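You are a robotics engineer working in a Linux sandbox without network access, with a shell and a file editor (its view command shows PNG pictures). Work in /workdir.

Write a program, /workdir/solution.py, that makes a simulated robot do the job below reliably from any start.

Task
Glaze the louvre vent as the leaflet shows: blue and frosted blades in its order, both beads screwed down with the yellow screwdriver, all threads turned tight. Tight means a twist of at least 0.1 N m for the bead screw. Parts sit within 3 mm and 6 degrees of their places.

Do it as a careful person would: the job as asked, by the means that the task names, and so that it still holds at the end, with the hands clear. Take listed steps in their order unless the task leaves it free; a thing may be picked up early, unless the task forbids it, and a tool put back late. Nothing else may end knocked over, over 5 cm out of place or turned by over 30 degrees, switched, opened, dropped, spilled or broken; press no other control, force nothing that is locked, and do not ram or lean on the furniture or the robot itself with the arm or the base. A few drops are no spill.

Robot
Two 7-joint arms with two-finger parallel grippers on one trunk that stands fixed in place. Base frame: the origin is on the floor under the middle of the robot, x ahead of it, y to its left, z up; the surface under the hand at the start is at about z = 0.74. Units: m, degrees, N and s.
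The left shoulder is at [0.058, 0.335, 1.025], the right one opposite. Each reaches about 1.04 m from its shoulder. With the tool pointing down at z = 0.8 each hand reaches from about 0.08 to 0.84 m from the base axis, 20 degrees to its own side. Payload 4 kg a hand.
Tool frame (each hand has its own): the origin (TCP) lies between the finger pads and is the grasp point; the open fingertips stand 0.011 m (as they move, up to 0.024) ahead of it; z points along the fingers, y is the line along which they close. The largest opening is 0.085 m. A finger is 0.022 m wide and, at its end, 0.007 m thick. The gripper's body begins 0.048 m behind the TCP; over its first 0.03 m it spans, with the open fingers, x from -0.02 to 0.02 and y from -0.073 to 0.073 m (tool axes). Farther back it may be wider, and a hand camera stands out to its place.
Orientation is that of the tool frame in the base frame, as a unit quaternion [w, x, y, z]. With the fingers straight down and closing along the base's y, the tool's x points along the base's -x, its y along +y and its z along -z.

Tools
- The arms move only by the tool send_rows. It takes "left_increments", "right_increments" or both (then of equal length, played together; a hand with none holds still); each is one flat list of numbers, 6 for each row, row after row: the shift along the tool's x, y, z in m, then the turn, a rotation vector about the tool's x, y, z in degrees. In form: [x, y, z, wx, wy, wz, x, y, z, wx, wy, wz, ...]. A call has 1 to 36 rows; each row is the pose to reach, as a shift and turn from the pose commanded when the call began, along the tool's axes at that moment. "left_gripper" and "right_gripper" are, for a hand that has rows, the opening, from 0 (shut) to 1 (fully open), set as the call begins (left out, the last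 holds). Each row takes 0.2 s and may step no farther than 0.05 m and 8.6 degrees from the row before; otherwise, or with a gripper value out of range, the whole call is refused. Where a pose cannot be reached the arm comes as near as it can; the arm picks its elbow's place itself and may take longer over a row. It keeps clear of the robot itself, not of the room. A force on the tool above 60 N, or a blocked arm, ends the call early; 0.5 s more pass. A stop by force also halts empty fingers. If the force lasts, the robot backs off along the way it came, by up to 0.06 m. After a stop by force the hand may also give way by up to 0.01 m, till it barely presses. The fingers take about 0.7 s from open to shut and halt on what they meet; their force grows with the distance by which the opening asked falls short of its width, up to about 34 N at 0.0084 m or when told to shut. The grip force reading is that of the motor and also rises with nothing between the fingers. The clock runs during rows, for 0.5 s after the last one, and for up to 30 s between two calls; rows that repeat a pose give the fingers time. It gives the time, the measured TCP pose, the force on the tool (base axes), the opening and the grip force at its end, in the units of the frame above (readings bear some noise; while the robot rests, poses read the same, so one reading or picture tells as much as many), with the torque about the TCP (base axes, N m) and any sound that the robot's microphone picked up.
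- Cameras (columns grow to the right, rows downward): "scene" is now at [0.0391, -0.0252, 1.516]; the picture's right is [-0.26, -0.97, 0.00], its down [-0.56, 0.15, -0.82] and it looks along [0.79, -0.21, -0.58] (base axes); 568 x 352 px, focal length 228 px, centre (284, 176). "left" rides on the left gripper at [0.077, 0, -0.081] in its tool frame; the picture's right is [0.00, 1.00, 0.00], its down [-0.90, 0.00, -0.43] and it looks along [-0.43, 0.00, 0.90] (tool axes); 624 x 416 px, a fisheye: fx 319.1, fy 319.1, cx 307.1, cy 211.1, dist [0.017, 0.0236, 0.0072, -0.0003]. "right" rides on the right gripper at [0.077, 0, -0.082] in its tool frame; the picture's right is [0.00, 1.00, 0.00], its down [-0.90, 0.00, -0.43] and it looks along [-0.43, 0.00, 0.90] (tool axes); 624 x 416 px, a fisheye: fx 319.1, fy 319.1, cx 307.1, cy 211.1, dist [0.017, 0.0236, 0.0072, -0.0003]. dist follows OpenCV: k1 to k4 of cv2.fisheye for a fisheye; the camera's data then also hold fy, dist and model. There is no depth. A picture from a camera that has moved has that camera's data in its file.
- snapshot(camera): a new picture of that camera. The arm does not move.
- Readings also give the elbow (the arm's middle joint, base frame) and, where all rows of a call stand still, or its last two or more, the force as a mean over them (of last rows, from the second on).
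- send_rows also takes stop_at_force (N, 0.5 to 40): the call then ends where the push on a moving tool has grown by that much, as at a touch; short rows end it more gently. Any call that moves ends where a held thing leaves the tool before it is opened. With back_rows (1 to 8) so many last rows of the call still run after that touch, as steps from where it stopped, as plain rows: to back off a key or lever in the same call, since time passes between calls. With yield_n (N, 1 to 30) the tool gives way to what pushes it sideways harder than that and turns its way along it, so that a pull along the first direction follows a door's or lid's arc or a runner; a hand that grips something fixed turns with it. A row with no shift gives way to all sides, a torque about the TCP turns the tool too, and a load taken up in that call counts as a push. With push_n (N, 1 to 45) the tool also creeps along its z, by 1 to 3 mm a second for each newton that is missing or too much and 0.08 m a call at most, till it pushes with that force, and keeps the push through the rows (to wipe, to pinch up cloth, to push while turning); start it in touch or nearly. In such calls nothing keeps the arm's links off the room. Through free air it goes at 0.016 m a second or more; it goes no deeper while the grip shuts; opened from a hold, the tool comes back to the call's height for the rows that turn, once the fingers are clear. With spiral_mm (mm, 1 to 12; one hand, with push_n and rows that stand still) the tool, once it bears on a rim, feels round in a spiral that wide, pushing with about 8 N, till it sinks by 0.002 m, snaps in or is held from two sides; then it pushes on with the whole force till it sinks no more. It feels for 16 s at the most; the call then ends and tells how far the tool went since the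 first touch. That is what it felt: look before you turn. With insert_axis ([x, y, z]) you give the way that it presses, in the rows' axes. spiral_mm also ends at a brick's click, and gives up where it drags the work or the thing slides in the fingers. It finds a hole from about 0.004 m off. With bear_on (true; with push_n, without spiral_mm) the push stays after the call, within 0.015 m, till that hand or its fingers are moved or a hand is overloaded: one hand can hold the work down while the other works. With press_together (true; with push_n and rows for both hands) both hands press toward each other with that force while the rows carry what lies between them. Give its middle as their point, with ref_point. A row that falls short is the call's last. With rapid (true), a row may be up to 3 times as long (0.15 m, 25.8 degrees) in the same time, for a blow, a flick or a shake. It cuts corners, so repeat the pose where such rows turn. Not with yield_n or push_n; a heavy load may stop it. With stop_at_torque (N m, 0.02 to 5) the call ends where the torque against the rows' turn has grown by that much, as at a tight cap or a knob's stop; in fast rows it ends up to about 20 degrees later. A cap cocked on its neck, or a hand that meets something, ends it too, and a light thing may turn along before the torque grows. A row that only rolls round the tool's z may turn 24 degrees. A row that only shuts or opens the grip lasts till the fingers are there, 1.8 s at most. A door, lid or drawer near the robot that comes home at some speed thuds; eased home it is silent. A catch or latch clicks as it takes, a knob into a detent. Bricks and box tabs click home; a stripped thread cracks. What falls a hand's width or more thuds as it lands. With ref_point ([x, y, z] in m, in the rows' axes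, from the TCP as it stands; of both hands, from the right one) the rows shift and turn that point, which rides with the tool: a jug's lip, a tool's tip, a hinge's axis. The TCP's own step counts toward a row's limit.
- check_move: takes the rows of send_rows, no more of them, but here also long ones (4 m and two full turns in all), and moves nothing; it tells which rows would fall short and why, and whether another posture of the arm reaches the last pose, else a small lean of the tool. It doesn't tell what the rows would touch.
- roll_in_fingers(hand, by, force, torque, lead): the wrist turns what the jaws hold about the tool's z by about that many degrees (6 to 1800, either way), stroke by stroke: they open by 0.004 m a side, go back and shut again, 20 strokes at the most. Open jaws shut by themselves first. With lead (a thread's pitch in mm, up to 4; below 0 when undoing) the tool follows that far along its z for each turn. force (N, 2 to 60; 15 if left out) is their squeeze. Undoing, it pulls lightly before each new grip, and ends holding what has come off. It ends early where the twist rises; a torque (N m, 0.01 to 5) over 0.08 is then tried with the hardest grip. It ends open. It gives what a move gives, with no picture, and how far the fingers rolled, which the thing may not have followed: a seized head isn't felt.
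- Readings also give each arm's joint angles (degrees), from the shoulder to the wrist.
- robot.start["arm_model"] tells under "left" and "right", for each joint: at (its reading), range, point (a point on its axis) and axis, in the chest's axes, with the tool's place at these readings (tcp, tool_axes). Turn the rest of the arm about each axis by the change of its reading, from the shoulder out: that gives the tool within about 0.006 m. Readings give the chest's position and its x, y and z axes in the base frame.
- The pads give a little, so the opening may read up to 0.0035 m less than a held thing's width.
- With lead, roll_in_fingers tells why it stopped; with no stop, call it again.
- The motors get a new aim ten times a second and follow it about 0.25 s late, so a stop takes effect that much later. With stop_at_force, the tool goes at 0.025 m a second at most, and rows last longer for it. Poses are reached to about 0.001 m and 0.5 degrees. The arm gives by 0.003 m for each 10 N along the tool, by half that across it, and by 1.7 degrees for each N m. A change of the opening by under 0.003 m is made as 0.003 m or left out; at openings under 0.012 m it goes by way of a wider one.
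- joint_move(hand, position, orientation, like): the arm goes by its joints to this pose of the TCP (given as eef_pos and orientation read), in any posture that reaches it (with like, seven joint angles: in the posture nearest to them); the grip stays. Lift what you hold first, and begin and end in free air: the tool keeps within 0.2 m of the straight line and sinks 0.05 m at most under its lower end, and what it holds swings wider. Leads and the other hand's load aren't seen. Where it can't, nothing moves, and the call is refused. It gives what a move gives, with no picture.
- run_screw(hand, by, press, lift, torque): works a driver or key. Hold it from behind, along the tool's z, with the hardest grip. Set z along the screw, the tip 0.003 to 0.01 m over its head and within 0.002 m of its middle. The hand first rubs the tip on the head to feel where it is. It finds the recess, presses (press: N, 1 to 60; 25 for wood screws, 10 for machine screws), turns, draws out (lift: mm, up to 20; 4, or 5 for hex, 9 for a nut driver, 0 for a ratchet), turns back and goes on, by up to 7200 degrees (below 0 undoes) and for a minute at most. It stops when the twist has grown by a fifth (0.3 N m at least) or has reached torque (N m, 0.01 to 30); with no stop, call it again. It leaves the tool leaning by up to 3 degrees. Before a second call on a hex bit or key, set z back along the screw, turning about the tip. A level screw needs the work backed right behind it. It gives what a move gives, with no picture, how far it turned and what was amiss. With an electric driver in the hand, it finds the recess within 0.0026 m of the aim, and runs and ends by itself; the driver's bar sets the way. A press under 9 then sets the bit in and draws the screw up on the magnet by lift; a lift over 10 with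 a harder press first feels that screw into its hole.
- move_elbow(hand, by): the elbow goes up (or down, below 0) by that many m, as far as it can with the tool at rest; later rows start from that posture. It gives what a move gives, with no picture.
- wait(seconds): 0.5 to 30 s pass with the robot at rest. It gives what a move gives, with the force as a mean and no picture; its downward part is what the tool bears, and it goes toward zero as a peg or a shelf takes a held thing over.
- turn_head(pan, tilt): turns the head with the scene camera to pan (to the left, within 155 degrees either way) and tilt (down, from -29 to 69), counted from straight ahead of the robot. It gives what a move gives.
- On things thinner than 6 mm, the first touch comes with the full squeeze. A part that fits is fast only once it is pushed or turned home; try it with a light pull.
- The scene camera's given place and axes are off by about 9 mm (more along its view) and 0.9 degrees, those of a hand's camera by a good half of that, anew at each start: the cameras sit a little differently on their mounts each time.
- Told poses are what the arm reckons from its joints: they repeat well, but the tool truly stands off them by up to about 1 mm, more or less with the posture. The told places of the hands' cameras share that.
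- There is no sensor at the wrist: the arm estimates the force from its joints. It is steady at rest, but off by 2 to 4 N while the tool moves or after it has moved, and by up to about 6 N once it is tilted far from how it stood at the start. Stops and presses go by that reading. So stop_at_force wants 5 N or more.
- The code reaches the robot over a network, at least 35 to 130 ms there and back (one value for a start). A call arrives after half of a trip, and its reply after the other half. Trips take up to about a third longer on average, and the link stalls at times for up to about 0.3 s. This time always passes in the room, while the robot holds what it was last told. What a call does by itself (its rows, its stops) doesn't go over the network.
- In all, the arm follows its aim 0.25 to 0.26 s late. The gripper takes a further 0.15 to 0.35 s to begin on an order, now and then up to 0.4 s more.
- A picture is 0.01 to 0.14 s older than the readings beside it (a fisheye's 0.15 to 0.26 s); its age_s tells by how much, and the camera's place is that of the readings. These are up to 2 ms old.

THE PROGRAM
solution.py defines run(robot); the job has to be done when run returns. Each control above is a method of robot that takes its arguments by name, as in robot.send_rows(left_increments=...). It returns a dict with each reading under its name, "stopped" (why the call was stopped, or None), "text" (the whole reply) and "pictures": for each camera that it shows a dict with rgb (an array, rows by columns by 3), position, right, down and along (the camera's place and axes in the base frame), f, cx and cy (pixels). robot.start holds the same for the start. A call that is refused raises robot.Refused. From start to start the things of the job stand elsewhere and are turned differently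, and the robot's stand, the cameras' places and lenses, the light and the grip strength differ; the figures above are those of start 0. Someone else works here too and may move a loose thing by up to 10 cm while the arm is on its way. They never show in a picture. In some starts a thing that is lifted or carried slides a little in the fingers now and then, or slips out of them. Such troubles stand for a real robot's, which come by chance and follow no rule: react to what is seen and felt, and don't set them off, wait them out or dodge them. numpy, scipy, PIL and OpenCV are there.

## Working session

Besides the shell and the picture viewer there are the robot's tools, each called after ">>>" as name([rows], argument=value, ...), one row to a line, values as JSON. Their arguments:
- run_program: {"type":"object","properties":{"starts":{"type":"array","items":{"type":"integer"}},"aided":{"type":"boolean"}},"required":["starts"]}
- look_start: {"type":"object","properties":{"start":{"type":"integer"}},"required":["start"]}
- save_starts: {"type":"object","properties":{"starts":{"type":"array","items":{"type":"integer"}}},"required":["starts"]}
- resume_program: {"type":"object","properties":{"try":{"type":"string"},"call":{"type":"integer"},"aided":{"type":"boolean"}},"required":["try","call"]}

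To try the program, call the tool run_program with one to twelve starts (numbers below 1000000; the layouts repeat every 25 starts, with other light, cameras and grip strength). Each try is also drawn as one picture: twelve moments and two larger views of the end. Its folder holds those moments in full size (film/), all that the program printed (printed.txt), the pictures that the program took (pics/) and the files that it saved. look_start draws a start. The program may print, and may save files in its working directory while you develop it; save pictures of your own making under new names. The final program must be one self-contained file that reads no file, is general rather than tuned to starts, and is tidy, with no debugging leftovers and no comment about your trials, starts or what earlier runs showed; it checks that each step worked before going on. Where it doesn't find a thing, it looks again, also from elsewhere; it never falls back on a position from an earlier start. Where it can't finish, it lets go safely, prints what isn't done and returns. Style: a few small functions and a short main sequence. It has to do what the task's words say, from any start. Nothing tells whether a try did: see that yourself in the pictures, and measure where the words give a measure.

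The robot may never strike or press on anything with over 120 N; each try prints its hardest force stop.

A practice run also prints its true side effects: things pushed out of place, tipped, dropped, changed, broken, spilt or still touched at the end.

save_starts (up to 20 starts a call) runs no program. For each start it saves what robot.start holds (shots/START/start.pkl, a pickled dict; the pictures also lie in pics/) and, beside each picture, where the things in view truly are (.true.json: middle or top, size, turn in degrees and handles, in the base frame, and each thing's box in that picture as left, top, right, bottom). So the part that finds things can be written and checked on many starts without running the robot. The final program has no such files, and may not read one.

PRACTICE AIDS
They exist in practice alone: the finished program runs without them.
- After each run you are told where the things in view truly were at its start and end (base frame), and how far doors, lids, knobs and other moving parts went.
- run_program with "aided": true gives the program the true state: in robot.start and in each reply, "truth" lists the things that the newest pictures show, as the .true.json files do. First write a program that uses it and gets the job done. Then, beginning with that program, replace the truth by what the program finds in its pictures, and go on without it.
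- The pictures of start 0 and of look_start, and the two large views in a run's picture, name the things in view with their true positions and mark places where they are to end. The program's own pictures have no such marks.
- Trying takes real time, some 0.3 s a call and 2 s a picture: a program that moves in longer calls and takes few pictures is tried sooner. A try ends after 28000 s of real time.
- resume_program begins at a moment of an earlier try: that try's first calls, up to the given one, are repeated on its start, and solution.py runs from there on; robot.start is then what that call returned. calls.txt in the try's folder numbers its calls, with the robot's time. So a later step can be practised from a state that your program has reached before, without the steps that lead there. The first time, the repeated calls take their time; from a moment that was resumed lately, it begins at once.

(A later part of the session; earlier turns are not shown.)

```bash
cd /workdir; cat src/b_see.py src/c_blades.py
```

```text
# ---------------------------------------------------------------- seeing

class View:
    """One fisheye picture. Colours are logarithms, so that differences do not depend on the light."""

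    def __init__(self, picture, origin, mount):
        axes = Rotation.from_matrix(np.transpose([picture["right"], picture["down"], picture["along"]]))
        self.told = inv(origin) @ shift(*picture["position"]) @ spin(axes.as_rotvec(True))
        self.pose = self.told @ mount
        self.focus = np.array([picture["f"], picture["fy"]])
        self.centre = np.array([picture["cx"], picture["cy"]])
        self.lens = [*picture["dist"][::-1], 1.0]
        self.image = np.log(cv2.GaussianBlur(picture["rgb"].astype(np.float32), (0, 0), 0.6) + 10)

    def project(self, points):
        local = carry(inv(self.pose), points)
        radius = np.hypot(local[..., :1], local[..., 1:2]) + 1e-12
        angle = np.arctan2(radius, local[..., 2:])
        return self.centre + self.focus * local[..., :2] / radius * angle * np.polyval(self.lens, angle ** 2)

    def colour(self, points):
        """The colours at a two-dimensional array of points; NaN outside the picture."""
        pixels = self.project(points).astype(np.float32)
        return cv2.remap(self.image, pixels, None, cv2.INTER_LINEAR, borderValue=(np.nan,) * 3)

    def flatten(self, pose, xs, ys):
        """The picture laid on the x-y plane of pose."""
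        x, y = np.meshgrid(xs, ys)
        return self.colour(carry(pose, np.stack([x, y, 0 * x], axis=-1)))


def redness(colour):
    return colour[..., 0] - colour[..., 1]


def blueness(colour):
    return colour[..., 2] - colour[..., 0]


def yellowness(colour):
    return 2 * colour[..., 1] - colour[..., 0] - colour[..., 2]


def line(start, end, outward, room, pitch=0.005):
    """Outline samples (point, outward normal, room to either side) along a straight edge."""
    count = int(norm(np.subtract(end, start)) / pitch) + 1
    return [[*np.add(start, np.subtract(end, start) * (k + 0.5) / count), *outward, room] for k in range(count)]


def hole(x, y, z=0.0, radius=0.0025):
    angles = np.linspace(0, 2 * np.pi, 12, endpoint=False)
    return [[x + radius * c, y + radius * s, z, -c, -s, 0, radius] for c, s in zip(np.cos(angles), np.sin(angles))]


def rectangle(x, y, length, width, z=0.0):
    """The outline of a rectangle about (x, y); its short sides are sampled more densely."""
    (x0, x1), (y0, y1) = (x - length / 2, x + length / 2), (y - width / 2, y + width / 2)
    room = min(length, width) / 2
    along, across = np.clip([length / 14, width / 14], 0.0008, 0.005)
    return (line((x0, y0, z), (x0, y1, z), -X, room, across) + line((x1, y0, z), (x1, y1, z), X, room, across)
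            + line((x0, y0, z), (x1, y0, z), -Y, room, along) + line((x0, y1, z), (x1, y1, z), Y, room, along))


def any_edge(inside, outside):
    return np.tanh(norm(inside - outside, axis=-1) / 0.5)


def red_edge(inside, outside):
    return 0.5 * any_edge(inside, outside) + np.tanh((redness(inside) - redness(outside)) / 0.25)


def glass_edge(inside, outside):
    return np.tanh((blueness(inside) - blueness(outside)) / 0.5)


def edge_of(colour):
    """The contrast across the edge of a thing of that colour."""
    return lambda inside, outside: (0.5 * any_edge(inside, outside)
                                    + any_edge(outside, colour) - any_edge(inside, colour))


def fit(view, pose, outline, spans, contrast=any_edge, coarse=0.002, fine=0.00015):
    """Slides an outline along x, y and z and turns it about z, by up to spans, till the picture shows
    the most contrast across it. Returns the pose and that contrast."""
    outline, spans = np.array(outline), np.array(spans, float)
    points, normals, room = outline[:, :3], outline[:, 3:6], outline[:, 6:]
    pixel = norm(carry(pose, points.mean(axis=0)) - place(view.pose)) / view.focus[0]
    scale = np.array([1, 1, 2, np.degrees(1 / norm(points, axis=1).max())])
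    step = coarse
    while True:
        counts = np.ceil(spans / scale / step)
        *shifts, turns = [np.linspace(-s, s, 2 * int(n) + 1) for s, n in zip(spans, counts)]
        offsets = np.array(list(itertools.product(*shifts))) @ pose[:3, :3].T
        width = np.minimum(max(step, 1.2 * pixel), room)
        sides = points - normals * width, points + normals * width
        scores = np.array([np.nan_to_num(contrast(*[view.colour(carry(pose @ turn(Z, t), side) + offsets[:, None])
                                                    for side in sides])).mean(axis=1) for t in turns])
        which, where = np.unravel_index(np.argmax(scores), scores.shape)
        pose = shift(*offsets[where]) @ pose @ turn(Z, turns[which])
        if step <= fine:
            return pose, scores.max()
        spans, step = np.minimum(spans, scale * step * 0.99), step / 3


def cylinder(radius, top, bottom):
    angles = np.linspace(0, 2 * np.pi, 20, endpoint=False)
    return np.array([[radius * np.cos(a), radius * np.sin(a), z] for a in angles for z in (top, bottom)])


def brass(image, grain):
    """How much yellower than its surroundings each pixel is, from 0 to 1."""
    yellow = np.nan_to_num(yellowness(image))
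    ground = cv2.morphologyEx(cv2.GaussianBlur(yellow, (0, 0), 0.0007 / grain), cv2.MORPH_OPEN,
                              np.ones((int(0.008 / grain) * 2 + 1,) * 2))
    return np.clip((yellow - ground - 0.05) / 0.4, 0, 1)


def locate(views, plane, parts, turns, reach, feature=brass, hidden=(), grain=0.00025, rim=0.002):
    """Slides the silhouette of some convex parts, turned in each of the given ways, over the x-y plane
    till the feature is strongest within it and weakest on a rim round it. Returns pose and contrast.
    Hidden parts count neither way."""
    half = int((max(norm(part, axis=1).max() for part in parts) * 1.2 + 2 * rim) / grain)
    slide = int(reach / grain)
    steps = np.arange(-half - slide, half + slide + 1) * grain
    images = [np.float32(feature(view.flatten(plane, steps, steps), grain)) for view in views]
    disc = cv2.getStructuringElement(cv2.MORPH_ELLIPSE, (int(rim / grain) * 2 + 1,) * 2)

    def silhouette(view, pose, shapes):
        eye, mask = place(inv(plane) @ view.pose), np.zeros((2 * half + 1,) * 2, np.uint8)
        for points in (carry(pose, shape) for shape in shapes):
            flat = eye[:2] + (points[:, :2] - eye[:2]) * eye[2] / (eye[2] - points[:, 2:])
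            cv2.fillConvexPoly(mask, cv2.convexHull(np.int32((flat / grain + half) * 8)), 1, shift=3)
        return mask

    def scores(view, image, pose):
        inside = silhouette(view, pose, parts)
        around = cv2.dilate(inside, disc) > inside | silhouette(view, pose, hidden)
        return cv2.matchTemplate(image, np.float32(inside / inside.sum() - around / around.sum()), cv2.TM_CCORR)

    maps = np.array([np.mean([scores(*seen, pose) for seen in zip(views, images)], axis=0) for pose in turns])
    which, row, column = np.unravel_index(np.argmax(maps), maps.shape)
    return plane @ shift((column - slide) * grain, (row - slide) * grain) @ turns[which], maps.max()


# ---------------------------------------------------------------- frame and leaflet

def stile(side, top=0.0):
    return rectangle(side * STILE, 0, 0.028, 0.3, top) + 2 * hole(side * STILE, 0, top)


FRAME = stile(NEAR) + stile(FAR)


def frame_marks():
    """The frame's screw holes and stile ends, each with its outline about it."""
    for x in (-STILE, STILE):
        yield (x, 0, 0), hole(0, 0)
        for end in (-1, 1):
            sides = [line((s * 0.014, 0, 0), (s * 0.014, -end * 0.02, 0), s * X, 0.01, 0.002) for s in (-1, 1)]
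            yield (x, end * 0.15, 0), sides[0] + sides[1] + line((-0.013, 0, 0), (0.013, 0, 0), end * Y, 0.01, 0.0015)


def find_frame(arm, middle, outline=FRAME):
    for y, lean in ((-0.15, 22), (0.0, 25), (-0.35, 15)):
        below = middle @ shift(y=y)
        view = arm.look_from(below @ gaze(0.38, lean=lean), grip=OPEN)
        frame, _ = fit(view, below, outline[::3], (0.2, 0.35, 0, 20), red_edge, coarse=0.011, fine=0.004)
        frame, score = fit(view, frame, outline, (0.008, 0.008, 0, 2), red_edge)
        note("frame", score, place(frame), bearing(frame[:, 0]))
        if score > 0.3:
            return frame
    raise Trouble("the frame is nowhere in sight")


def calibrate(arm):
    """Finds how the hand's camera sits on its mount, and the frame's pose, from several sides."""
    sights = ((0.27, 0, 15, 15), (0.25, -20, 50, 12), (0.25, 55, 10, 25), (0.23, 45, -15, 30), (0.27, 5, 10, 48))
    views = [arm.look_from(gaze(distance, -arm.sign * yaw, -arm.sign * roll, lean), grip=OPEN)
             for distance, yaw, roll, lean in sights]
    unpack = lambda v: (shift(*v[:3] / 1000) @ spin(v[3:6]), shift(*v[6:8] / 1000) @ turn(Z, v[8]))
    doubt = np.array([6, 6, 6, 0.7, 0.7, 0.7, 20, 20, 2])

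    def errors(values):
        mount, frame = unpack(values)
        for view in views:
            view.pose = view.told @ mount
        misses = [view.project(carry(frame, mark)) - pixel for view, mark, pixel in seen]
        return np.r_[np.ravel(misses) / 0.7, values / doubt]

    values = np.zeros(9)
    for span in (0.012, 0.003):
        seen = []
        for view in views:
            frame, _ = fit(view, unpack(values)[1], FRAME, (span, span, span, 1), red_edge)
            for mark, outline in frame_marks():
                spot, score = fit(view, frame @ shift(*mark), outline, (0.003, 0.003, 0, 0), coarse=0.001)
                if score > 0.3:
                    seen.append((view, mark, view.project(place(spot))))
        if len(seen) < 12:
            raise Trouble(f"the {arm.side} camera does not see the frame clearly")
        values = least_squares(errors, values, loss="cauchy").x
        miss = np.median(np.abs(errors(values)[:-9]))
    if miss > 2:
        raise Trouble(f"the {arm.side} camera's views of the frame disagree")
    arm.mount, frame = unpack(values)
    arm.rebase(frame)
    note("calibrate", arm.side, len(seen), miss, values, place(arm.origin), bearing(arm.origin[:, 0]))


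def panel_order(image):
    """Which blades are blue, left to right, in the leaflet's view from above; None if it is not there."""
    image = cv2.blur(np.nan_to_num(image), (3, 3))
    ink = image - cv2.morphologyEx(image, cv2.MORPH_CLOSE, np.ones((131, 131)))
    dark = ink[..., 1] < -0.55
    blue, brown = dark & (blueness(ink) > 0.3), dark & (redness(ink) > 0.12)
    mask = cv2.morphologyEx(np.uint8(blue | brown), cv2.MORPH_CLOSE, np.ones((11, 3)))
    for contour in cv2.findContours(mask, cv2.RETR_LIST, cv2.CHAIN_APPROX_SIMPLE)[0]:
        hull = cv2.convexHull(contour)[:, 0]
        corners = np.float32([hull[np.argmax(hull @ way)] for way in ((-1, -1), (1, -1), (1, 1), (-1, 1))])
        if not 3000 < cv2.contourArea(corners) < 50000:
            continue
        warp = cv2.getPerspectiveTransform(corners, np.float32([(0, 0), (100, 0), (100, 50), (0, 50)]))
        panel = cv2.warpPerspective(np.float32(np.dstack([blue, brown])), warp, (100, 50))
        stripes = np.array([panel[14:36, x - 3:x + 4].mean(axis=(0, 1)) for x in (13, 28, 43, 57, 72, 87)])
        order = stripes[:, 0] > 0.5
        rails = min(panel[2:5, 10:90, 1].mean(), panel[45:48, 10:90, 1].mean())
        if rails > 0.7 and np.abs(stripes[:, 0] - order).max() < 0.25 and order.sum() == 3:
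            return order.tolist()


def read_leaflet(arm):
    for y, yaw in ((-0.25, 0), (-0.15, -25), (-0.15, 20), (-0.3, -20), (0.0, 30)):
        sheet = shift(-0.03, y, 0) @ turn(Z, yaw) @ shift(0.36, 0, 0.02)
        view = arm.look_from(sheet @ gaze(0.40, lean=55, dip=10), grip=OPEN)
        upright = sheet @ turn(Y, 15) @ turn(Z, -90) @ turn(X, -90)
        order = panel_order(view.flatten(upright, np.arange(-0.45, 0.45, 0.001), np.arange(-0.2, 0.3, 0.001)))
        note("leaflet", order)
        if order:
            return order
    raise Trouble("the leaflet cannot be read")


# ---------------------------------------------------------------- blades
# A blade's axes: x along it, y from its top edge to its bottom edge, z through the glass.

BLADE, BLADE_EDGE, GLASS = rectangle(0, 0, 0.15, 0.07), rectangle(0, 0, 0.15, 0.005), 0.005
PINCH = shift(y=-0.033) @ turn(X, 90) @ slanted(20)  # the tool on a blade's top edge
RACK = shift(-0.025, 0.3, 0.006)
SWAP = shift(-0.09, 0, 0.13)


def slot(number):
    return shift(0, 0.1 - 0.04 * number, -0.0297) @ turn(X, -50)


def blades_in_rack(view, blue):
    """The top edges of that colour. Frosted blades have green edges; blue ones may glare white."""
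    for y in np.linspace(-0.09, 0.09, 6):
        edge = view.flatten(RACK @ shift(y=y), np.arange(-0.066, 0.067, 0.002), np.arange(-0.004, 0.0041, 0.001))
        glass = np.percentile(blueness(edge), 15, axis=1).max()
        green = np.median(np.minimum(-redness(edge), edge[..., 1] - edge[..., 2]), axis=1).max()
        note("rack", y, blue, glass, green)
        if glass > -0.3 and (green < 0.06) == blue:
            yield RACK @ shift(y=y)


def find_blade(left, blue):
    for yaw in (0, -20, 20):
        for edge in blades_in_rack(left.look_from(RACK @ gaze(0.25, yaw, lean=3), grip=0.02), blue):
            view = left.look_from(raised(edge, 0.07) @ slanted(20))
            edge, score = fit(view, edge, BLADE_EDGE, (0.03, 0.01, 0, 3), glass_edge)
            note("edge", score, place(edge), bearing(edge[:, 0]), left.joints)
            if score > 0.4:
                return edge @ shift(z=-0.035) @ turn(X, -90)
    raise Trouble(f"no {'blue' if blue else 'frosted'} blade is in sight")


def fetch_blade(left, right, blue):
    """The left hand draws a blade from the rack and passes it to the right one, which can lean as the slots do."""
    grasp = find_blade(left, blue) @ PINCH
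    left.go(raised(grasp, 0.02))
    left.glide(grasp, step=0.01)
    left.take("blade", GLASS)
    right.go(SWAP @ shift(y=-0.06) @ PINCH, grip=0.03)
    left.lift(0.1)
    left.go(SWAP @ turn(X, 180) @ PINCH)
    left.expect("blade", GLASS)
    right.go(SWAP @ PINCH, step=0.02)
    right.take("blade", GLASS)
    right.source = None
    left.grip(0.03)
    left.go(SWAP @ shift(y=0.07) @ turn(X, 180) @ PINCH)


def measure_blade(view, right, held):
    """Corrects the blade's pose in the right hand by how it stands to the frame. Also returns its colour."""
    guess = right.pose @ held @ shift(z=GLASS / 2)
    colour = np.median(view.flatten(guess, np.linspace(-0.05, 0.05, 21), np.linspace(0, 0.015, 4)), axis=(0, 1))
    face, _ = fit(view, guess, BLADE, (0.024, 0.02, 0, 12), edge_of(colour), coarse=0.003, fine=0.001)
    face, score = fit(view, face, BLADE, (0.0015, 0.0015, 0.007, 0.8), edge_of(colour), coarse=0.0007)
    frame, frame_score = fit(view, np.eye(4), FRAME, (0.004, 0.003, 0.003, 0.6), red_edge, coarse=0.001)
    slid = inv(guess) @ shift(x=-frame[0, 3]) @ face
    note("blade", score, frame_score, place(slid), bearing(slid[:, 0]), place(frame), bearing(frame[:, 0]), colour)
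    if score < 0.4 or frame_score < 0.1:
        raise Trouble("the blade and the frame cannot be made out")
    return held @ shift(*place(slid)[:2]) @ turn(Z, bearing(slid[:, 0])), colour


def slide_home(right, seat, held):
    """Pushes the blade down its slots. Returns whether it got to their end."""
    right.glide(seat @ shift(y=-0.08) @ inv(held), step=0.02)
    for _ in range(3):
        right.glide(seat @ shift(y=0.002) @ inv(held), step=0.005, stop_at_force=8)
        short = -place(inv(seat) @ right.pose @ held)[1]
        note("short", short, right.torque, right.joints)
        if not 0.003 < short < 0.055:
            break
    return short <= 0.003


def fit_blade(left, right, number, blue):
    if not right.holding:
        fetch_blade(left, right, blue)
    seat, held = slot(number), inv(PINCH)
    ready = seat @ shift(y=-0.1)
    right.go(ready @ inv(held))
    left.go(shift(*place(ready)) @ gaze(0.2, roll=-60, dip=5), grip=OPEN)
    left.lift_elbow()
    for bias in (0, 0.001, -0.001, 0.002, -0.002):
        right.expect("blade", GLASS)
        held, colour = measure_blade(left.look(), right, held)
        if slide_home(right, shift(x=bias) @ seat, held):
            break
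        right.glide(ready @ inv(held), step=0.02, rest=1)
    else:
        raise Trouble(f"blade {number + 1} does not go into its slots")
    right.grip(0.014)
    right.glide(seat @ shift(y=-0.07) @ inv(held), step=0.02)
    top = line((-0.06, -0.035, GLASS / 2), (0.06, -0.035, GLASS / 2), -Y, 0.01)
    seen, score = fit(left.look(), seat, top, (0, 0.015, 0, 0), edge_of(colour))
    note("seated", score, place(inv(seat) @ seen), left.joints)
    if score < 0.3 or norm(place(inv(seat) @ seen)) > 0.004 or (blueness(colour) > 0.25) != blue:
        raise Trouble(f"blade {number + 1} does not sit as the leaflet shows")
```

```bash
cd /workdir; cat src/d_beads.py src/e_screws.py; cat dev/lib.py dev/last.py
```

```text
# ---------------------------------------------------------------- beads
# A bead's axes: at the middle of its top face, x along it.

BEAD_WIDTH, BORE = 0.028, 0.0032
BEAD_HOLES = hole(-0.11, 0) + hole(0.11, 0) + hole(0, 0, radius=BORE)
BEAD_IN_HAND = hole(-0.11, 0) + 4 * hole(0, 0, radius=BORE) + [
    sample for y in (-0.014, 0.014) for start, end in ((-0.12, -0.095), (-0.03, 0.06))
    for sample in line((start, y, 0), (end, y, 0), np.sign(y) * Y, 0.01, 0.004)]
BEAD = rectangle(0, 0, 0.3, BEAD_WIDTH) + BEAD_HOLES
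CLASP = shift(-0.0625, 0, 0.018) @ slanted(25)  # the tool on a bead
PROBES = sorted(itertools.product((0, -0.0013, 0.0013), repeat=2), key=norm)  # shifts to try where a part sticks


def bead_seat(side, roll=0.0):
    """The bead on its stile, or rolled toward the robot on its near edge."""
    edge = BEAD_WIDTH / 2 * np.sin(np.radians(roll))
    return shift(side * STILE, 0, edge) @ turn(Y, -roll) @ shift(z=BEAD_TOP) @ turn(Z, 90)


def find_bead(right):
    for x, y, lean in ((-0.025, -0.27, 12), (-0.05, -0.35, 25), (0.02, -0.22, 18)):
        view = right.look_from(shift(x, y, BOARD_TOP) @ gaze(0.36, lean=lean), grip=OPEN)
        for lane in np.arange(-0.2, -0.45, -0.06):
            bead = shift(-0.025, lane, -0.046)
            bead, _ = fit(view, bead, BEAD[::3], (0.12, 0.03, 0, 24), red_edge, coarse=0.009, fine=0.003)
            bead, score = fit(view, bead, BEAD, (0.008, 0.003, 0, 1), red_edge)
            note("bead", lane, score, place(bead), bearing(bead[:, 0]))
            if score > 0.34:
                return bead
    raise Trouble("no bead is in sight")


def pick_bead(right):
    bead = find_bead(right)
    view = right.look_from(raised(bead @ CLASP, 0.07), grip=0.045)
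    bead, score = fit(view, bead, BEAD_HOLES, (0.008, 0.008, 0.009, 1.5), coarse=0.0015)
    note("bead near", score, place(bead), bearing(bead[:, 0]), right.joints)
    if score < 0.7:
        raise Trouble("the bead is no longer where it was")
    right.go(raised(bead @ CLASP, 0.025))
    right.glide(bead @ CLASP, step=0.008)
    right.take("bead", BEAD_WIDTH)
    right.lift(0.13)


def measure_bead(right, pose, held, pitches, spans):
    """Brings the bead to pose and corrects how it lies in the hand. Also returns the picture."""
    view = right.look_from(pose @ inv(held))
    right.expect("bead", BEAD_WIDTH)
    guess, jaws = right.pose @ held, shift(*place(CLASP))
    wood = np.median(view.flatten(guess, np.linspace(-0.02, 0.03, 11), [-0.007, 0.007]), axis=(0, 1))
    bead, score = max((fit(view, guess @ jaws @ turn(Y, pitch) @ inv(jaws), BEAD_IN_HAND, spans, edge_of(wood), coarse=0.0015)
                       for pitch in pitches), key=lambda found: found[1])
    note("bead held", score, place(inv(guess) @ bead), rotvec(inv(guess) @ bead))
    if score < 0.35:
        raise Trouble("the bead cannot be made out in the hand")
    return inv(right.pose) @ bead, view


def bead_is_seated(right, side):
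    view = right.look_from(shift(side * STILE) @ turn(Y, -28) @ gaze(0.24, yaw=90), grip=OPEN)
    seen, score = fit(view, bead_seat(side), BEAD_HOLES, (0.008, 0.008, 0.008, 2), coarse=0.0015)
    off = inv(bead_seat(side)) @ seen
    note("bead seat", side, score, place(off), bearing(off[:, 0]))
    return score > 0.8 and norm(place(off)) < 0.004 and abs(bearing(off[:, 0])) < 1


def fit_bead(left, right, side):
    pick_bead(right)
    over_frame = shift(-0.01, 0, 0.12) @ turn(Y, -20) @ turn(Z, 90)
    held, _ = measure_bead(right, over_frame, inv(CLASP), range(-9, 10), (0.015, 0.003, 0.005, 1.5))
    roll = next((r for r in range(0, 30, 2) if norm(right.reach(raised(bead_seat(side, r) @ inv(held), 0.02))) < 0.72), 30)
    held, view = measure_bead(right, shift(-0.05 * side, 0, 0.025) @ bead_seat(side, roll), held, [0], (0.015, 0, 0, 0))
    holes = hole(-STILE, 0) + (hole(STILE, 0, BEAD_TOP, BORE) if side == NEAR else hole(STILE, 0))
    frame, score = fit(view, np.eye(4), holes, (0.005, 0.005, 0.004, 1.5), coarse=0.001)
    note("holes", score, place(frame), bearing(frame[:, 0]))
    if score < 0.7:
        raise Trouble("the frame's holes cannot be made out")
    for dx, dy in PROBES:
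        goal = shift(dx, dy) @ frame @ bead_seat(side, roll) @ inv(held)
        right.go(raised(goal, 0.014), step=0.02)
        right.glide(raised(goal, -0.003), step=0.003, stop_at_force=6)
        note("bead down", roll, place(right.pose) - place(goal), right.torque, right.joints)
        if right.pose[2, 3] < goal[2, 3] + 0.0025:
            break
    else:
        raise Trouble("a bead does not go onto its pins")
    right.rebase(raised(frame, -frame[2, 3]))
    right.grip(0.04)
    right.glide(right.aim @ shift(z=-0.04), step=0.02)
    if not bead_is_seated(right, side):
        raise Trouble("a bead does not lie on its pins")
    right.park()


# ---------------------------------------------------------------- screws
# A screw's axes: at the middle of its head's top, z from its tip to its head.

HEAD_WIDTH = 0.0105
HEAD, SHANK = cylinder(HEAD_WIDTH / 2, 0, -0.004), cylinder(0.0023, -0.004, -SCREW_LENGTH)
STANDING, LYING = shift(z=SCREW_LENGTH), shift(0.009, 0, 0.006) @ turn(Y, 78)
STANDING_GRIP = shift(-0.0015, 0, -0.0075) @ slanted(38) @ shift(*-FINGER_CORNER)
LYING_GRIP = shift(0.0036, 0, -0.0064) @ slanted(78) @ shift(*-FINGER_CORNER)
UPRIGHT = turn(X, -90)  # a screw or the driver in an upright plane
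FIXTURES = [(shift(-0.025, 0, BOARD_TOP), 0.165, 0.42), (shift(z=BEAD_TOP), 0.11, 0.164),  # top, half sizes
            (shift(-0.141, -0.355, -0.052), 0.015, 0.04), (shift(-0.116, -0.246, -0.056), 0.005, 0.054),
            (shift(0.061, -0.246, -0.056), 0.005, 0.054), (shift(-0.025, 0.3, -0.04), 0.09, 0.11)]


def screw_seat(side, proud=0.008):
    return shift(side * STILE, 0, BEAD_TOP + proud)


def stands(screw):
    return screw[2, 2] > 0.7


def brass_spots(view, middle, grain=0.0007):
    """Where the picture shows brass things of a screw's size, other than in the beads."""
    steps = np.arange(-0.2, 0.2, grain)
    mask = np.uint8(brass(view.flatten(middle, steps, steps), grain) > 0.35)
    mask = cv2.morphologyEx(cv2.morphologyEx(mask, cv2.MORPH_OPEN, np.ones((3, 3))), cv2.MORPH_CLOSE, np.ones((7, 7)))
    _, _, sizes, centres = cv2.connectedComponentsWithStats(mask)
    beads = view.project([place(screw_seat(side)) for side in (FAR, NEAR)])
    for size, centre in zip(sizes * grain, centres * grain + steps[0]):
        spot = carry(middle, [*centre, 0])
        if 4e-5 < size[4] * grain < 3e-4 and size[2:4].max() < 0.035 and norm(beads - view.project(spot), axis=1).min() > 20:
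            yield spot


def loose_screws(right):
    """Searches the board and the table round it, and looks at each screw from two sides."""
    for x, y in ((-0.13, -0.13), (-0.11, -0.38), (-0.14, -0.26), (0.03, -0.3), (-0.1, -0.52), (-0.14, 0.08), (0.03, -0.48)):
        middle = shift(x, y, BOARD_TOP + 0.008)
        for spot in brass_spots(right.look_from(middle @ gaze(0.22, lean=8), grip=OPEN), middle):
            views = [right.look_from(shift(*spot) @ gaze(0.21, roll=roll, lean=8)) for roll in (-18, 18)]
            ways = [STANDING] + [turn(Z, yaw) @ LYING for yaw in range(0, 360, 10)]
            fits = [locate(views, shift(*spot[:2], floor), [HEAD, SHANK], ways, 0.02) for floor in (BOARD_TOP, TABLE_TOP)]
            screw, score = max(fits, key=lambda found: found[1])
            note("screw", spot, [round(float(f[1]), 2) for f in fits], place(screw), screw[:3, 2])
            if score > 0.25:
                yield screw


def find_screw(right, side):
    """A loose screw. For the far bead, one that stands is best."""
    lying = None
    for screw in loose_screws(right):
        if side == NEAR or stands(screw):
            return screw
        lying = screw
    if lying is None:
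        raise Trouble("no screw is in sight")
    return lying


def clearance(tool, boxes):
    """How far the slightly open fingers stay from the boxes."""
    fingers = [(x, side * y, z) for x in np.linspace(-0.011, 0.011, 5) for side in (-1, 1)
               for y, z in ((0.011, 0.024), (0.018, 0.024), (0.02, 0.012), (0.022, 0), (0.028, -0.015))]
    local = [(carry(inv(top) @ tool, fingers), half) for top, *half in boxes]
    return min(np.maximum((np.abs(points[:, :2]) - half).max(axis=1), points[:, 2]).min() for points, half in local)


def pick_screw(right, screw, boxes):
    """Lifts the screw by its head. Returns the tool's pose on it."""
    grip, rest, yaws = (STANDING_GRIP, STANDING, [0]) if stands(screw) else (LYING_GRIP, LYING, range(-9, 10, 3))
    if stands(screw):
        ways = [screw @ turn(Z, yaw) for yaw in sorted(range(-90, 91, 15), key=abs)]
        screw = max(ways, key=lambda way: min(clearance(way @ grip, boxes), 0.003, 0.71 - norm(right.reach(way @ grip))))
    else:
        right.settle(right.standoff(screw @ grip))
    view = right.look_from(raised(screw @ grip, 0.1), raised(screw @ grip, 0.035), grip=0.022)
    screw, score = locate([view], screw @ inv(rest), [HEAD, SHANK], [turn(Z, yaw) @ rest for yaw in yaws], 0.005)
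    note("screw near", score, place(screw), bearing(screw[:, 0]), clearance(screw @ grip, boxes), right.joints)
    if score < 0.25:
        raise Trouble("the screw is no longer where it was")
    right.go(raised(screw @ grip, 0.02))
    right.glide(screw @ grip, step=0.004, stop_at_force=5)
    right.take("screw", HEAD_WIDTH)
    right.lift(0.06 - screw[2, 3])
    return grip


def side_view(left, side):
    """The left camera's picture, and the upright plane through the screw's hole that faces it."""
    view, mouth = left.look(), screw_seat(side, 0)
    return view, mouth @ turn(Z, bearing(place(mouth) - place(view.pose)) - 90) @ turn(X, 90)


def watch(left, side, yaw=0):
    post = shift(-0.04, 0.088, 0.065) @ turn(X, -70) @ slanted(25)
    left.go(screw_seat(side, 0) @ turn(Z, yaw) @ post, grip=0.03, rest=1)
    return side_view(left, side)


def find_head(view, plane):
    """The top of the head of the screw in the hole, in the plane's axes."""
    head, score = locate([view], plane @ shift(y=0.006), [HEAD], [UPRIGHT], 0.006, hidden=[cylinder(0.003, 0.02, -0.02)], grain=0.0002)
    note("head", score, place(inv(plane) @ head)) if score < 0.4 else None
    if score < 0.15:
        raise Trouble("the screw is not in its hole")
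    return place(inv(plane) @ head)


def aim_screw(left, right, side, hover, grip):
    """The held screw's pose with its tip at the hole: the right camera lines it up along the bead, the left one across."""
    view = right.look_from(shift(x=-0.035) @ hover @ grip)
    right.expect("screw", HEAD_WIDTH)
    mouth, score = fit(view, screw_seat(side, 0), hole(0, 0, radius=BORE), (0.006, 0.006, 0, 0), coarse=0.001)
    head, head_score = locate([view], right.pose @ inv(grip), [HEAD], [np.eye(4)], 0.006)
    along = mouth[1, 3] - head[1, 3] + (right.pose @ inv(grip))[1, 3]
    note("aim right", score, place(mouth), head_score, place(inv(right.pose @ inv(grip)) @ head), right.joints)
    right.go(shift(y=along) @ hover @ grip, step=0.02)
    view, plane = watch(left, side)
    mouth, mouth_score = fit(view, screw_seat(side, 0), hole(0, 0, radius=BORE), (0.005, 0, 0.003, 0), coarse=0.001)
    tip, tip_score = locate([view], plane @ shift(y=0.008), [cylinder(0.0023, 0.008, 0)], [UPRIGHT], 0.007,
                            hidden=[cylinder(0.006, 0.02, 0.008)], grain=0.0002)
    note("aim left", mouth_score, place(mouth), tip_score, place(tip), left.joints)
    if min(score, mouth_score) < 0.35 or min(head_score, tip_score) < 0.15:
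        raise Trouble("the screw and its hole cannot be made out")
    return shift(*(place(mouth) - place(tip)) * [1, 0, 1]) @ right.pose


def insert_screw(left, right, side, grip):
    hover = screw_seat(side, SCREW_LENGTH + 0.008) @ turn(Z, 10)
    if grip is LYING_GRIP:
        right.rise()
        right.settle(raised(hover @ grip, 0.1))
    right.go(shift(-0.035, 0, 0.03) @ hover @ grip)
    mouth = aim_screw(left, right, side, hover, grip)
    for dx, dy in PROBES:
        right.go(shift(dx, dy, 0.004) @ mouth)
        right.glide(shift(dx, dy, -0.008) @ mouth, step=0.002, stop_at_force=5)
        note("screw down", place(right.pose) - place(mouth), right.gap)
        if right.pose[2, 3] < mouth[2, 3] - 0.005:
            break
    else:
        raise Trouble("the screw does not go into its hole")
    right.grip(0.02)
    right.go(raised(right.pose, 0.05), step=0.02)
    head = find_head(*watch(left, side))
    note("screw in", head)
    left.park()
    if abs(head[0]) > 0.004 or head[1] > 0.0115:
        raise Trouble("the screw does not stand in its hole")
    if grip is LYING_GRIP:
        right.withdraw()


def fit_screw(left, right, side):
    """A screw that lies can be stood up only at the near bead; from there it can be moved on."""
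    boxes = FIXTURES + [(find_driver(right) @ shift(0.02, 0, 0.016), 0.055, 0.017)]
    grip = pick_screw(right, find_screw(right, side), boxes)
    if side == FAR and grip is LYING_GRIP:
        insert_screw(left, right, NEAR, grip)
        grip = pick_screw(right, screw_seat(NEAR), [(shift(z=BEAD_TOP), 0.11, 0.164)])
    insert_screw(left, right, side, grip)


import sys, pickle, json, time; sys.path.insert(0,'/workdir/dev')
from geo import truth, board, start, save
import glob, os
for f in sorted(glob.glob('/workdir/src/[a-g]_*.py')): exec(compile(open(f).read(), f, 'exec'))
np.set_printoptions(precision=4, suppress=True, linewidth=220)
def note(*a): print(*[round(float(x), 4) if isinstance(x, (float, np.floating)) else x for x in a])
def show(im): return np.clip(np.exp(np.nan_to_num(im)) - 10, 0, 255).astype(np.uint8)
def record(run):
    f = open(f'/workdir/runs/{run}/record.pkl', 'rb'); out = []
    while True:
        try: n, kw, r = pickle.load(f)
        except EOFError: return out
        if not isinstance(r, str):
            for c in (r.get('pictures') or {}).values(): c['rgb'] = cv2.imdecode(c['rgb'], 1)
        out.append((n, kw, r))
class Done(BaseException): pass
class Replay:
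    Refused = RuntimeError
    def __init__(s, run): s.rec = record(run); s.n = 0; s.start = s.rec[0][2]
    def __getattr__(s, name):
        def call(**kw):
            s.n += 1
            if s.n >= len(s.rec) or s.rec[s.n][0] != name: raise Done((s.n, name))
            if isinstance(s.rec[s.n][2], str): raise RuntimeError(s.rec[s.n][2])
            return s.rec[s.n][2]
        return call
def tile(ims, n, name='/workdir/pics/b.png'):
    h = max(i.shape[0] for i in ims); w = max(i.shape[1] for i in ims)
    ims = [np.pad(i, ((0, h - i.shape[0]), (0, w - i.shape[1]), (0, 0))) for i in ims]
    while len(ims) % n: ims.append(ims[0] * 0)
    save(name, np.vstack([np.hstack(ims[i:i + n]) for i in range(0, len(ims), n)]))
exec(open('/workdir/dev/lib.py').read())
ims=[]
for a in sys.argv[2:]:
    run,idx=a.split(':'); rec=record(run); pics=[(i,p) for i,x in enumerate(rec) if not isinstance(x[2],str) and x[0]=='snapshot' for p in x[2]['pictures'].values()]
    for k in idx.split(','):
        k=int(k); i,p=pics[k] if k<0 else [q for q in pics if q[0]<=k][-1]
        im=p['rgb'].copy(); cv2.putText(im,f'{run} {i}',(3,14),0,0.5,(255,0,0)); ims.append(im)
tile(ims,int(sys.argv[1]))
```

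```bash
cd /workdir; grep -n "driver" runs/021_start1/notes.txt | head; awk '/driver near/{f=1} f' runs/021_start1/notes.txt | cut -c1-190 | head -90
```

```text
23:[134|74] driver 0.7183 [-0.045 -0.356 -0.049] 0.0
34:[196|122] driver 0.6839 [-0.044 -0.357 -0.049] 0.0
42:[258|156] driver 0.6627 [-0.045 -0.357 -0.049] 0.0
43:[271|159] driver near 0.4925 [-0.0425 -0.3595 -0.049 ] 0.5 [-15.   56.4 -41.8  60.7  35.1  74.6 157.2]
178:[561|411] driver 0.7129 [-0.05  -0.353 -0.049] 0.0
179:[574|414] driver near 0.5103 [-0.048 -0.355 -0.049] 0.0 [-15.2  55.5 -41.7  62.8  35.   73.2 156.5]
388:[1021|817] driver 0.5838 [-0.125 -0.353 -0.049] 0.0
389:[1034|820] driver near 0.3915 [-0.118  -0.3555 -0.049 ] 0.5 [-20.5  47.3 -43.4  81.9  34.   64.6 150.9]
390:[1034|820] TROUBLE tightening the screwdriver is no longer where it was
391:[1052|826] driver 0.6117 [-0.126 -0.352 -0.049] 0.0
[271|159] driver near 0.4925 [-0.0425 -0.3595 -0.049 ] 0.5 [-15.   56.4 -41.8  60.7  35.1  74.6 157.2]
[278|164] REFUSED joint_move it found no way there; nothing moved
[289|168] EXTRA [('right hand out of reach, approached as far as the arm can', 'row 1')]
[294|171] see 46 0.5766 [0. 7.] [0.2 5. ] [-169.    0.   23.   82.    0.   18.    0.    0.    0.]
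[296|173] see 46 0.7894 [-0.4  7.8] [ 0.6 -0.6] [-167.3    1.1   18.7   82.     0.1   17.6    0.     0.     0. ]
[298|176] see 46 0.5646 [-0.6  8. ] [ 0.6 -1.2] [-168.2    1.5   17.4   82.     0.2   17.8    0.     0.     0. ]
[302|178] see -46 0.6668 [-0.4  7.4] [-3.  3.] [-168.2    1.    17.9   82.     0.1   17.8    0.     0.     0. ]
[307|180] see 46 0.5809 [-0.4  7. ] [ 0.4 -0.6] [-167.5    0.    20.2   81.8    1.6   17.6    0.3   -0.3    0.6]
[310|182]   twist 0.5357 0.89 -0.0315 [ 3.2 -0.2 -2.2] 0.0333
[311|183]   twist 0.5466 0.92 -0.0457 [ 3.  -0.8 -2.6] 0.0333
[312|185] see 19 0.6924 [-0.4  7. ] [ 3.  -0.2] [-167.5    0.    20.4   82.     1.5   17.6    0.3   -0.3    0.6]
[314|187] see 46 0.5697 [-0.6  7.2] [ 0.  -0.2] [-167.6   -2.2   18.2   81.7    1.2   17.6    0.3   -0.4    0.8]
[317|189]   twist 0.4371 0.84 -0.2818 [ 2.6  0.6 -2.6] 0.0333
[318|190]   twist 0.4605 0.79 -0.1173 [ 2.6  0.4 -2.8] 0.0333
[320|192] see 19 0.7128 [-0.6  7.8] [2.4 0.6] [-167.6   -2.2   18.2   81.7    1.2   17.6    0.3   -0.4    0.8]
[322|194] see 46 0.5758 [-0.6  7.6] [-0.6 -0.6] [-167.5   -3.5   16.3   81.7    1.2   17.6    0.3   -0.5    0.8]
[325|196]   twist 0.6496 1.01 0.1517 [ 2.3  1.  -3.3] 0.0333
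[326|198] see 27 0.6526 [-0.2  7.4] [0.6 1.6] [-167.9   -3.    15.8   81.6    1.1   17.7    0.3   -0.5    0.9]
[328|200] see 46 0.5442 [-0.2  7.2] [-0.2 -0.2] [-167.5   -2.9   14.8   81.6    1.1   17.7    0.3   -0.5    0.9]
[331|202]   twist 0.4836 0.85 -0.1407 [ 2.1  0.4 -3. ] 0.0333
[332|203]   twist 0.4166 0.66 -0.0454 [ 1.9  0.4 -3.1] 0.0333
[333|205] see 19 0.6955 [-0.6  7.2] [2.4 1.4] [-167.6   -2.7   14.6   81.6    1.1   17.7    0.3   -0.5    1. ]
[336|207] see 46 0.5565 [-0.4  7.2] [-0.6  0.4] [-167.3   -3.6   12.4   81.6    1.1   17.7    0.3   -0.5    1. ]
[338|209]   twist 0.4954 0.66 0.2225 [ 2.7  0.7 -2.4] 0.0333
[339|210]   twist 0.4136 0.76 -0.2258 [ 2.3  0.3 -3.3] 0.0333
[341|212] see 19 0.6892 [-0.8  7.2] [2.6 1.2] [-167.5   -2.9   11.8   81.6    1.1   17.7    0.3   -0.5    1. ]
[344|214] see 46 0.577 [-0.8  7.4] [-0.6 -0.2] [-167.2   -4.1    9.5   81.6    1.1   17.7    0.3   -0.6    1. ]
[347|216]   twist 0.5258 0.87 -0.0312 [ 1.9  0.9 -2.7] 0.0328
[348|217]   twist 0.5383 1.01 -0.2269 [ 2.   0.4 -3.4] 0.0328
[350|219] see 19 0.719 [-0.8  7.2] [1.8 1.8] [-167.6   -3.5    9.    81.6    1.    17.8    0.3   -0.6    1. ]
[352|221] see 46 0.5487 [-0.8  7.2] [-0.8  0.6] [-167.1   -3.8    7.1   81.7    1.1   17.7    0.3   -0.6    1.1]
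[354|223]   twist 0.451 0.92 -0.3704 [ 2.8 -1.6 -0.1] 0.0328
[355|224]   twist 0.4577 0.75 -0.0589 [ 3.2 -2.  -0.6] 0.0328
[358|226] see 19 0.7424 [-0.8  7.4] [-0.4  0.8] [-167.3   -3.     6.3   81.6    1.    17.8    0.3   -0.6    1. ]
[360|228] see 46 0.5675 [-0.8  7.2] [-0.6 -0.6] [-167.    -2.4    6.3   81.6    1.    17.8    0.3   -0.6    1. ]
[362|230]   twist 0.5987 0.96 0.0637 [ 1.6 -0.8 -2.4] 0.0328
[363|231]   twist 0.5113 0.75 0.1233 [ 1.6 -1.1 -3.6] 0.0328
[365|233] see 19 0.7236 [-0.8  7.4] [1.6 1. ] [-167.4   -1.8    5.8   81.7    1.    17.9    0.3   -0.6    1.1]
[367|235] see 46 0.5541 [-0.8  7.2] [0.  0.4] [-167.2   -2.4    4.3   81.7    1.    17.8    0.3   -0.6    1.1]
[370|237]   twist 0.4529 0.88 -0.2962 [ 1.4 -0.6 -3.1] 0.0328
[371|238]   twist 0.3017 0.63 -0.3853 [ 1.5 -0.7 -3.3] 0.0328
[372|240] see 19 0.7463 [-0.8  7.4] [1.4 0.8] [-167.    -2.4    4.3   81.7    1.    17.8    0.3   -0.6    1.1]
[375|242] see 46 0.544 [-0.8  7.2] [-0.2 -0.2] [-166.8   -2.9    3.    81.7    1.    17.8    0.3   -0.6    1.1]
[377|244]   twist 0.4946 0.75 0.0665 [ 1.3  0.1 -3.2] 0.0325
[378|245]   twist 0.5837 0.92 0.0805 [ 1.6 -0.2 -3.4] 0.0325
[380|247] see 19 0.7261 [-1.   7.6] [1.6 0.8] [-167.    -2.7    2.9   81.7    1.    17.8    0.3   -0.6    1.1]
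[382|249] see 46 0.5846 [-0.8  7.4] [-0.4 -0.2] [-166.7   -3.4    1.5   81.8    1.    17.8    0.3   -0.6    1.1]
[385|251]   twist 0.5282 0.86 -0.0061 [ 1.2  0.1 -2.7] 0.0325
[386|252]   twist 0.5175 1.0 -0.2803 [ 0.9 -0.3 -3.4] 0.0325
[387|254] see 19 0.7837 [-0.8  7.4] [1. 1.] [-166.9   -3.     1.1   81.8    1.    17.9    0.3   -0.6    1.1]
[389|256] see 46 0.5703 [-0.8  7.4] [-0.4 -0.6] [-166.7   -3.2    0.1   81.8    1.    17.8    0.3   -0.6    1.1]
[392|258]   twist 0.5187 0.82 0.0297 [ 0.8 -0.2 -2.6] 0.0325
[393|259]   twist 0.4156 0.58 0.0871 [ 0.9 -0.3 -3.3] 0.0325
[394|261] see 19 0.7701 [-0.8  7.4] [0.6 0.6] [-167.    -2.7   -0.2   81.8    1.    17.9    0.3   -0.6    1.2]
[396|263] see 46 0.5841 [-0.8  7.4] [-0.6  0.4] [-166.8   -2.9   -0.9   81.9    1.    17.9    0.3   -0.7    1.2]
[399|265]   twist 0.493 0.77 0.027 [ 1.  -0.5 -2.7] 0.0325
[400|266]   twist 0.5045 0.85 -0.0697 [ 1.3 -0.6 -3.4] 0.0325
[402|268] see 19 0.7268 [-1.   7.6] [0.8 0.6] [-166.9   -2.2   -1.5   81.8    1.    17.9    0.3   -0.6    1.2]
[403|270] see 46 0.577 [-0.8  7.4] [-0.6 -0.6] [-166.8   -2.5   -2.2   81.8    1.    17.9    0.3   -0.6    1.2]
[406|272]   twist 0.4347 0.81 -0.2389 [ 1.9 -0.7 -3. ] 0.032
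[407|273]   twist 0.4322 0.76 -0.1624 [ 2.  -1.  -3.8] 0.032
[408|275] see 19 0.7633 [-1.   7.6] [1.8 1.2] [-167.2   -1.8   -2.7   81.9    1.    18.     0.3   -0.7    1.2]
[410|277] see 46 0.5461 [-0.8  7.6] [0. 0.] [-166.8   -2.4   -4.4   81.9    1.    18.     0.3   -0.7    1.2]
[413|279]   twist 0.5546 0.96 -0.0863 [ 1.6 -0.3 -3.7] 0.032
[414|280]   twist 0.4831 0.77 -0.0064 [ 1.9 -0.7 -4. ] 0.032
[415|282] see 19 0.7538 [-1.   7.6] [1.6 1. ] [-166.8   -2.4   -4.4   81.9    1.    18.     0.3   -0.7    1.2]
[417|284] see 46 0.5396 [-0.8  7.4] [0.  0.6] [-166.5   -3.    -5.9   82.     1.    17.9    0.3   -0.7    1.3]
[420|286]   twist 0.3196 0.62 -0.3074 [ 1.5 -0.2 -3.5] 0.032
[421|287]   twist 0.5445 0.87 0.0323 [ 1.5 -0.6 -3.6] 0.032
[422|289] see 19 0.7595 [-1.   7.6] [1. 1.] [-166.3   -3.    -5.9   81.9    1.    17.9    0.3   -0.7    1.2]
[424|291] see 46 0.5485 [-0.8  7.6] [0.2 0.8] [-166.    -3.2   -7.    82.     1.    17.9    0.3   -0.7    1.2]
[427|293]   twist 0.5084 0.83 -0.0223 [ 1.3  0.6 -3.3] 0.032
[428|294]   twist 0.4763 0.84 -0.1485 [ 1.4 -0.1 -3.2] 0.032
[429|296] see 19 0.7475 [-1.   7.4] [1.4 1.4] [-165.7   -3.4   -6.9   81.9    1.1   17.9    0.3   -0.7    1.2]
[431|298] see 46 0.5419 [-0.8  7.4] [0.  0.2] [-165.2   -3.7   -8.3   82.     1.1   17.8    0.3   -0.7    1.2]
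[433|300]   twist 0.506 0.93 -0.2006 [ 1.3  0.1 -3.2] 0.032
[434|301]   twist 0.555 0.83 0.136 [ 1.2 -0.4 -3.4] 0.032
[436|303] see 19 0.6984 [-1.2  7.4] [1.4 1.2] [-165.2   -3.7   -8.3   82.     1.1   17.8    0.3   -0.7    1.2]
[438|305] see 46 0.5727 [-1.   7.6] [-0. -1.] [-164.7   -4.1   -9.7   82.     1.1   17.8    0.3   -0.7    1.2]
[440|307]   twist 0.8086 1.32 0.1652 [ 0.8  0.1 -2.6] 0.032
[442|309] see 27 0.7226 [-1.   7.4] [0.2 1. ] [-165.    -4.1   -9.6   82.1    1.1   17.9    0.4   -0.7    1.3]
[443|311] see 46 0.5625 [-1.   7.4] [0.  0.6] [-164.7   -3.9  -10.1   82.1    1.1   17.8    0.4   -0.7    1.3]
[446|313]   twist 0.5413 0.83 0.0895 [ 0.9 -0.  -2.9] 0.032
[447|314]   twist 0.5741 0.87 0.1331 [ 1.3 -0.  -3.3] 0.032
[448|316] see 19 0.7777 [-1.2  7.4] [1.  0.6] [-164.6   -3.9  -10.2   82.1    1.1   17.8    0.4   -0.7    1.3]
[450|318] see 46 0.5649 [-1.   7.6] [-0.2  0.4] [-164.4   -4.2  -11.1   82.1    1.1   17.8    0.4   -0.7    1.3]
[453|320]   twist 0.4806 0.69 0.1209 [ 0.7  0.1 -3.3] 0.032
[454|321]   twist 0.5264 0.86 -0.0123 [ 0.9 -0.2 -3.4] 0.032
[455|323] see 19 0.729 [-1.2  7.4] [1. 1.] [-164.3   -4.   -11.4   82.1    1.1   17.8    0.3   -0.7    1.3]
[457|325] see 46 0.6008 [-1.2  7.2] [ 0.  -0.2] [-164.    -4.2  -12.4   82.1    1.1   17.8    0.4   -0.7    1.3]
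```

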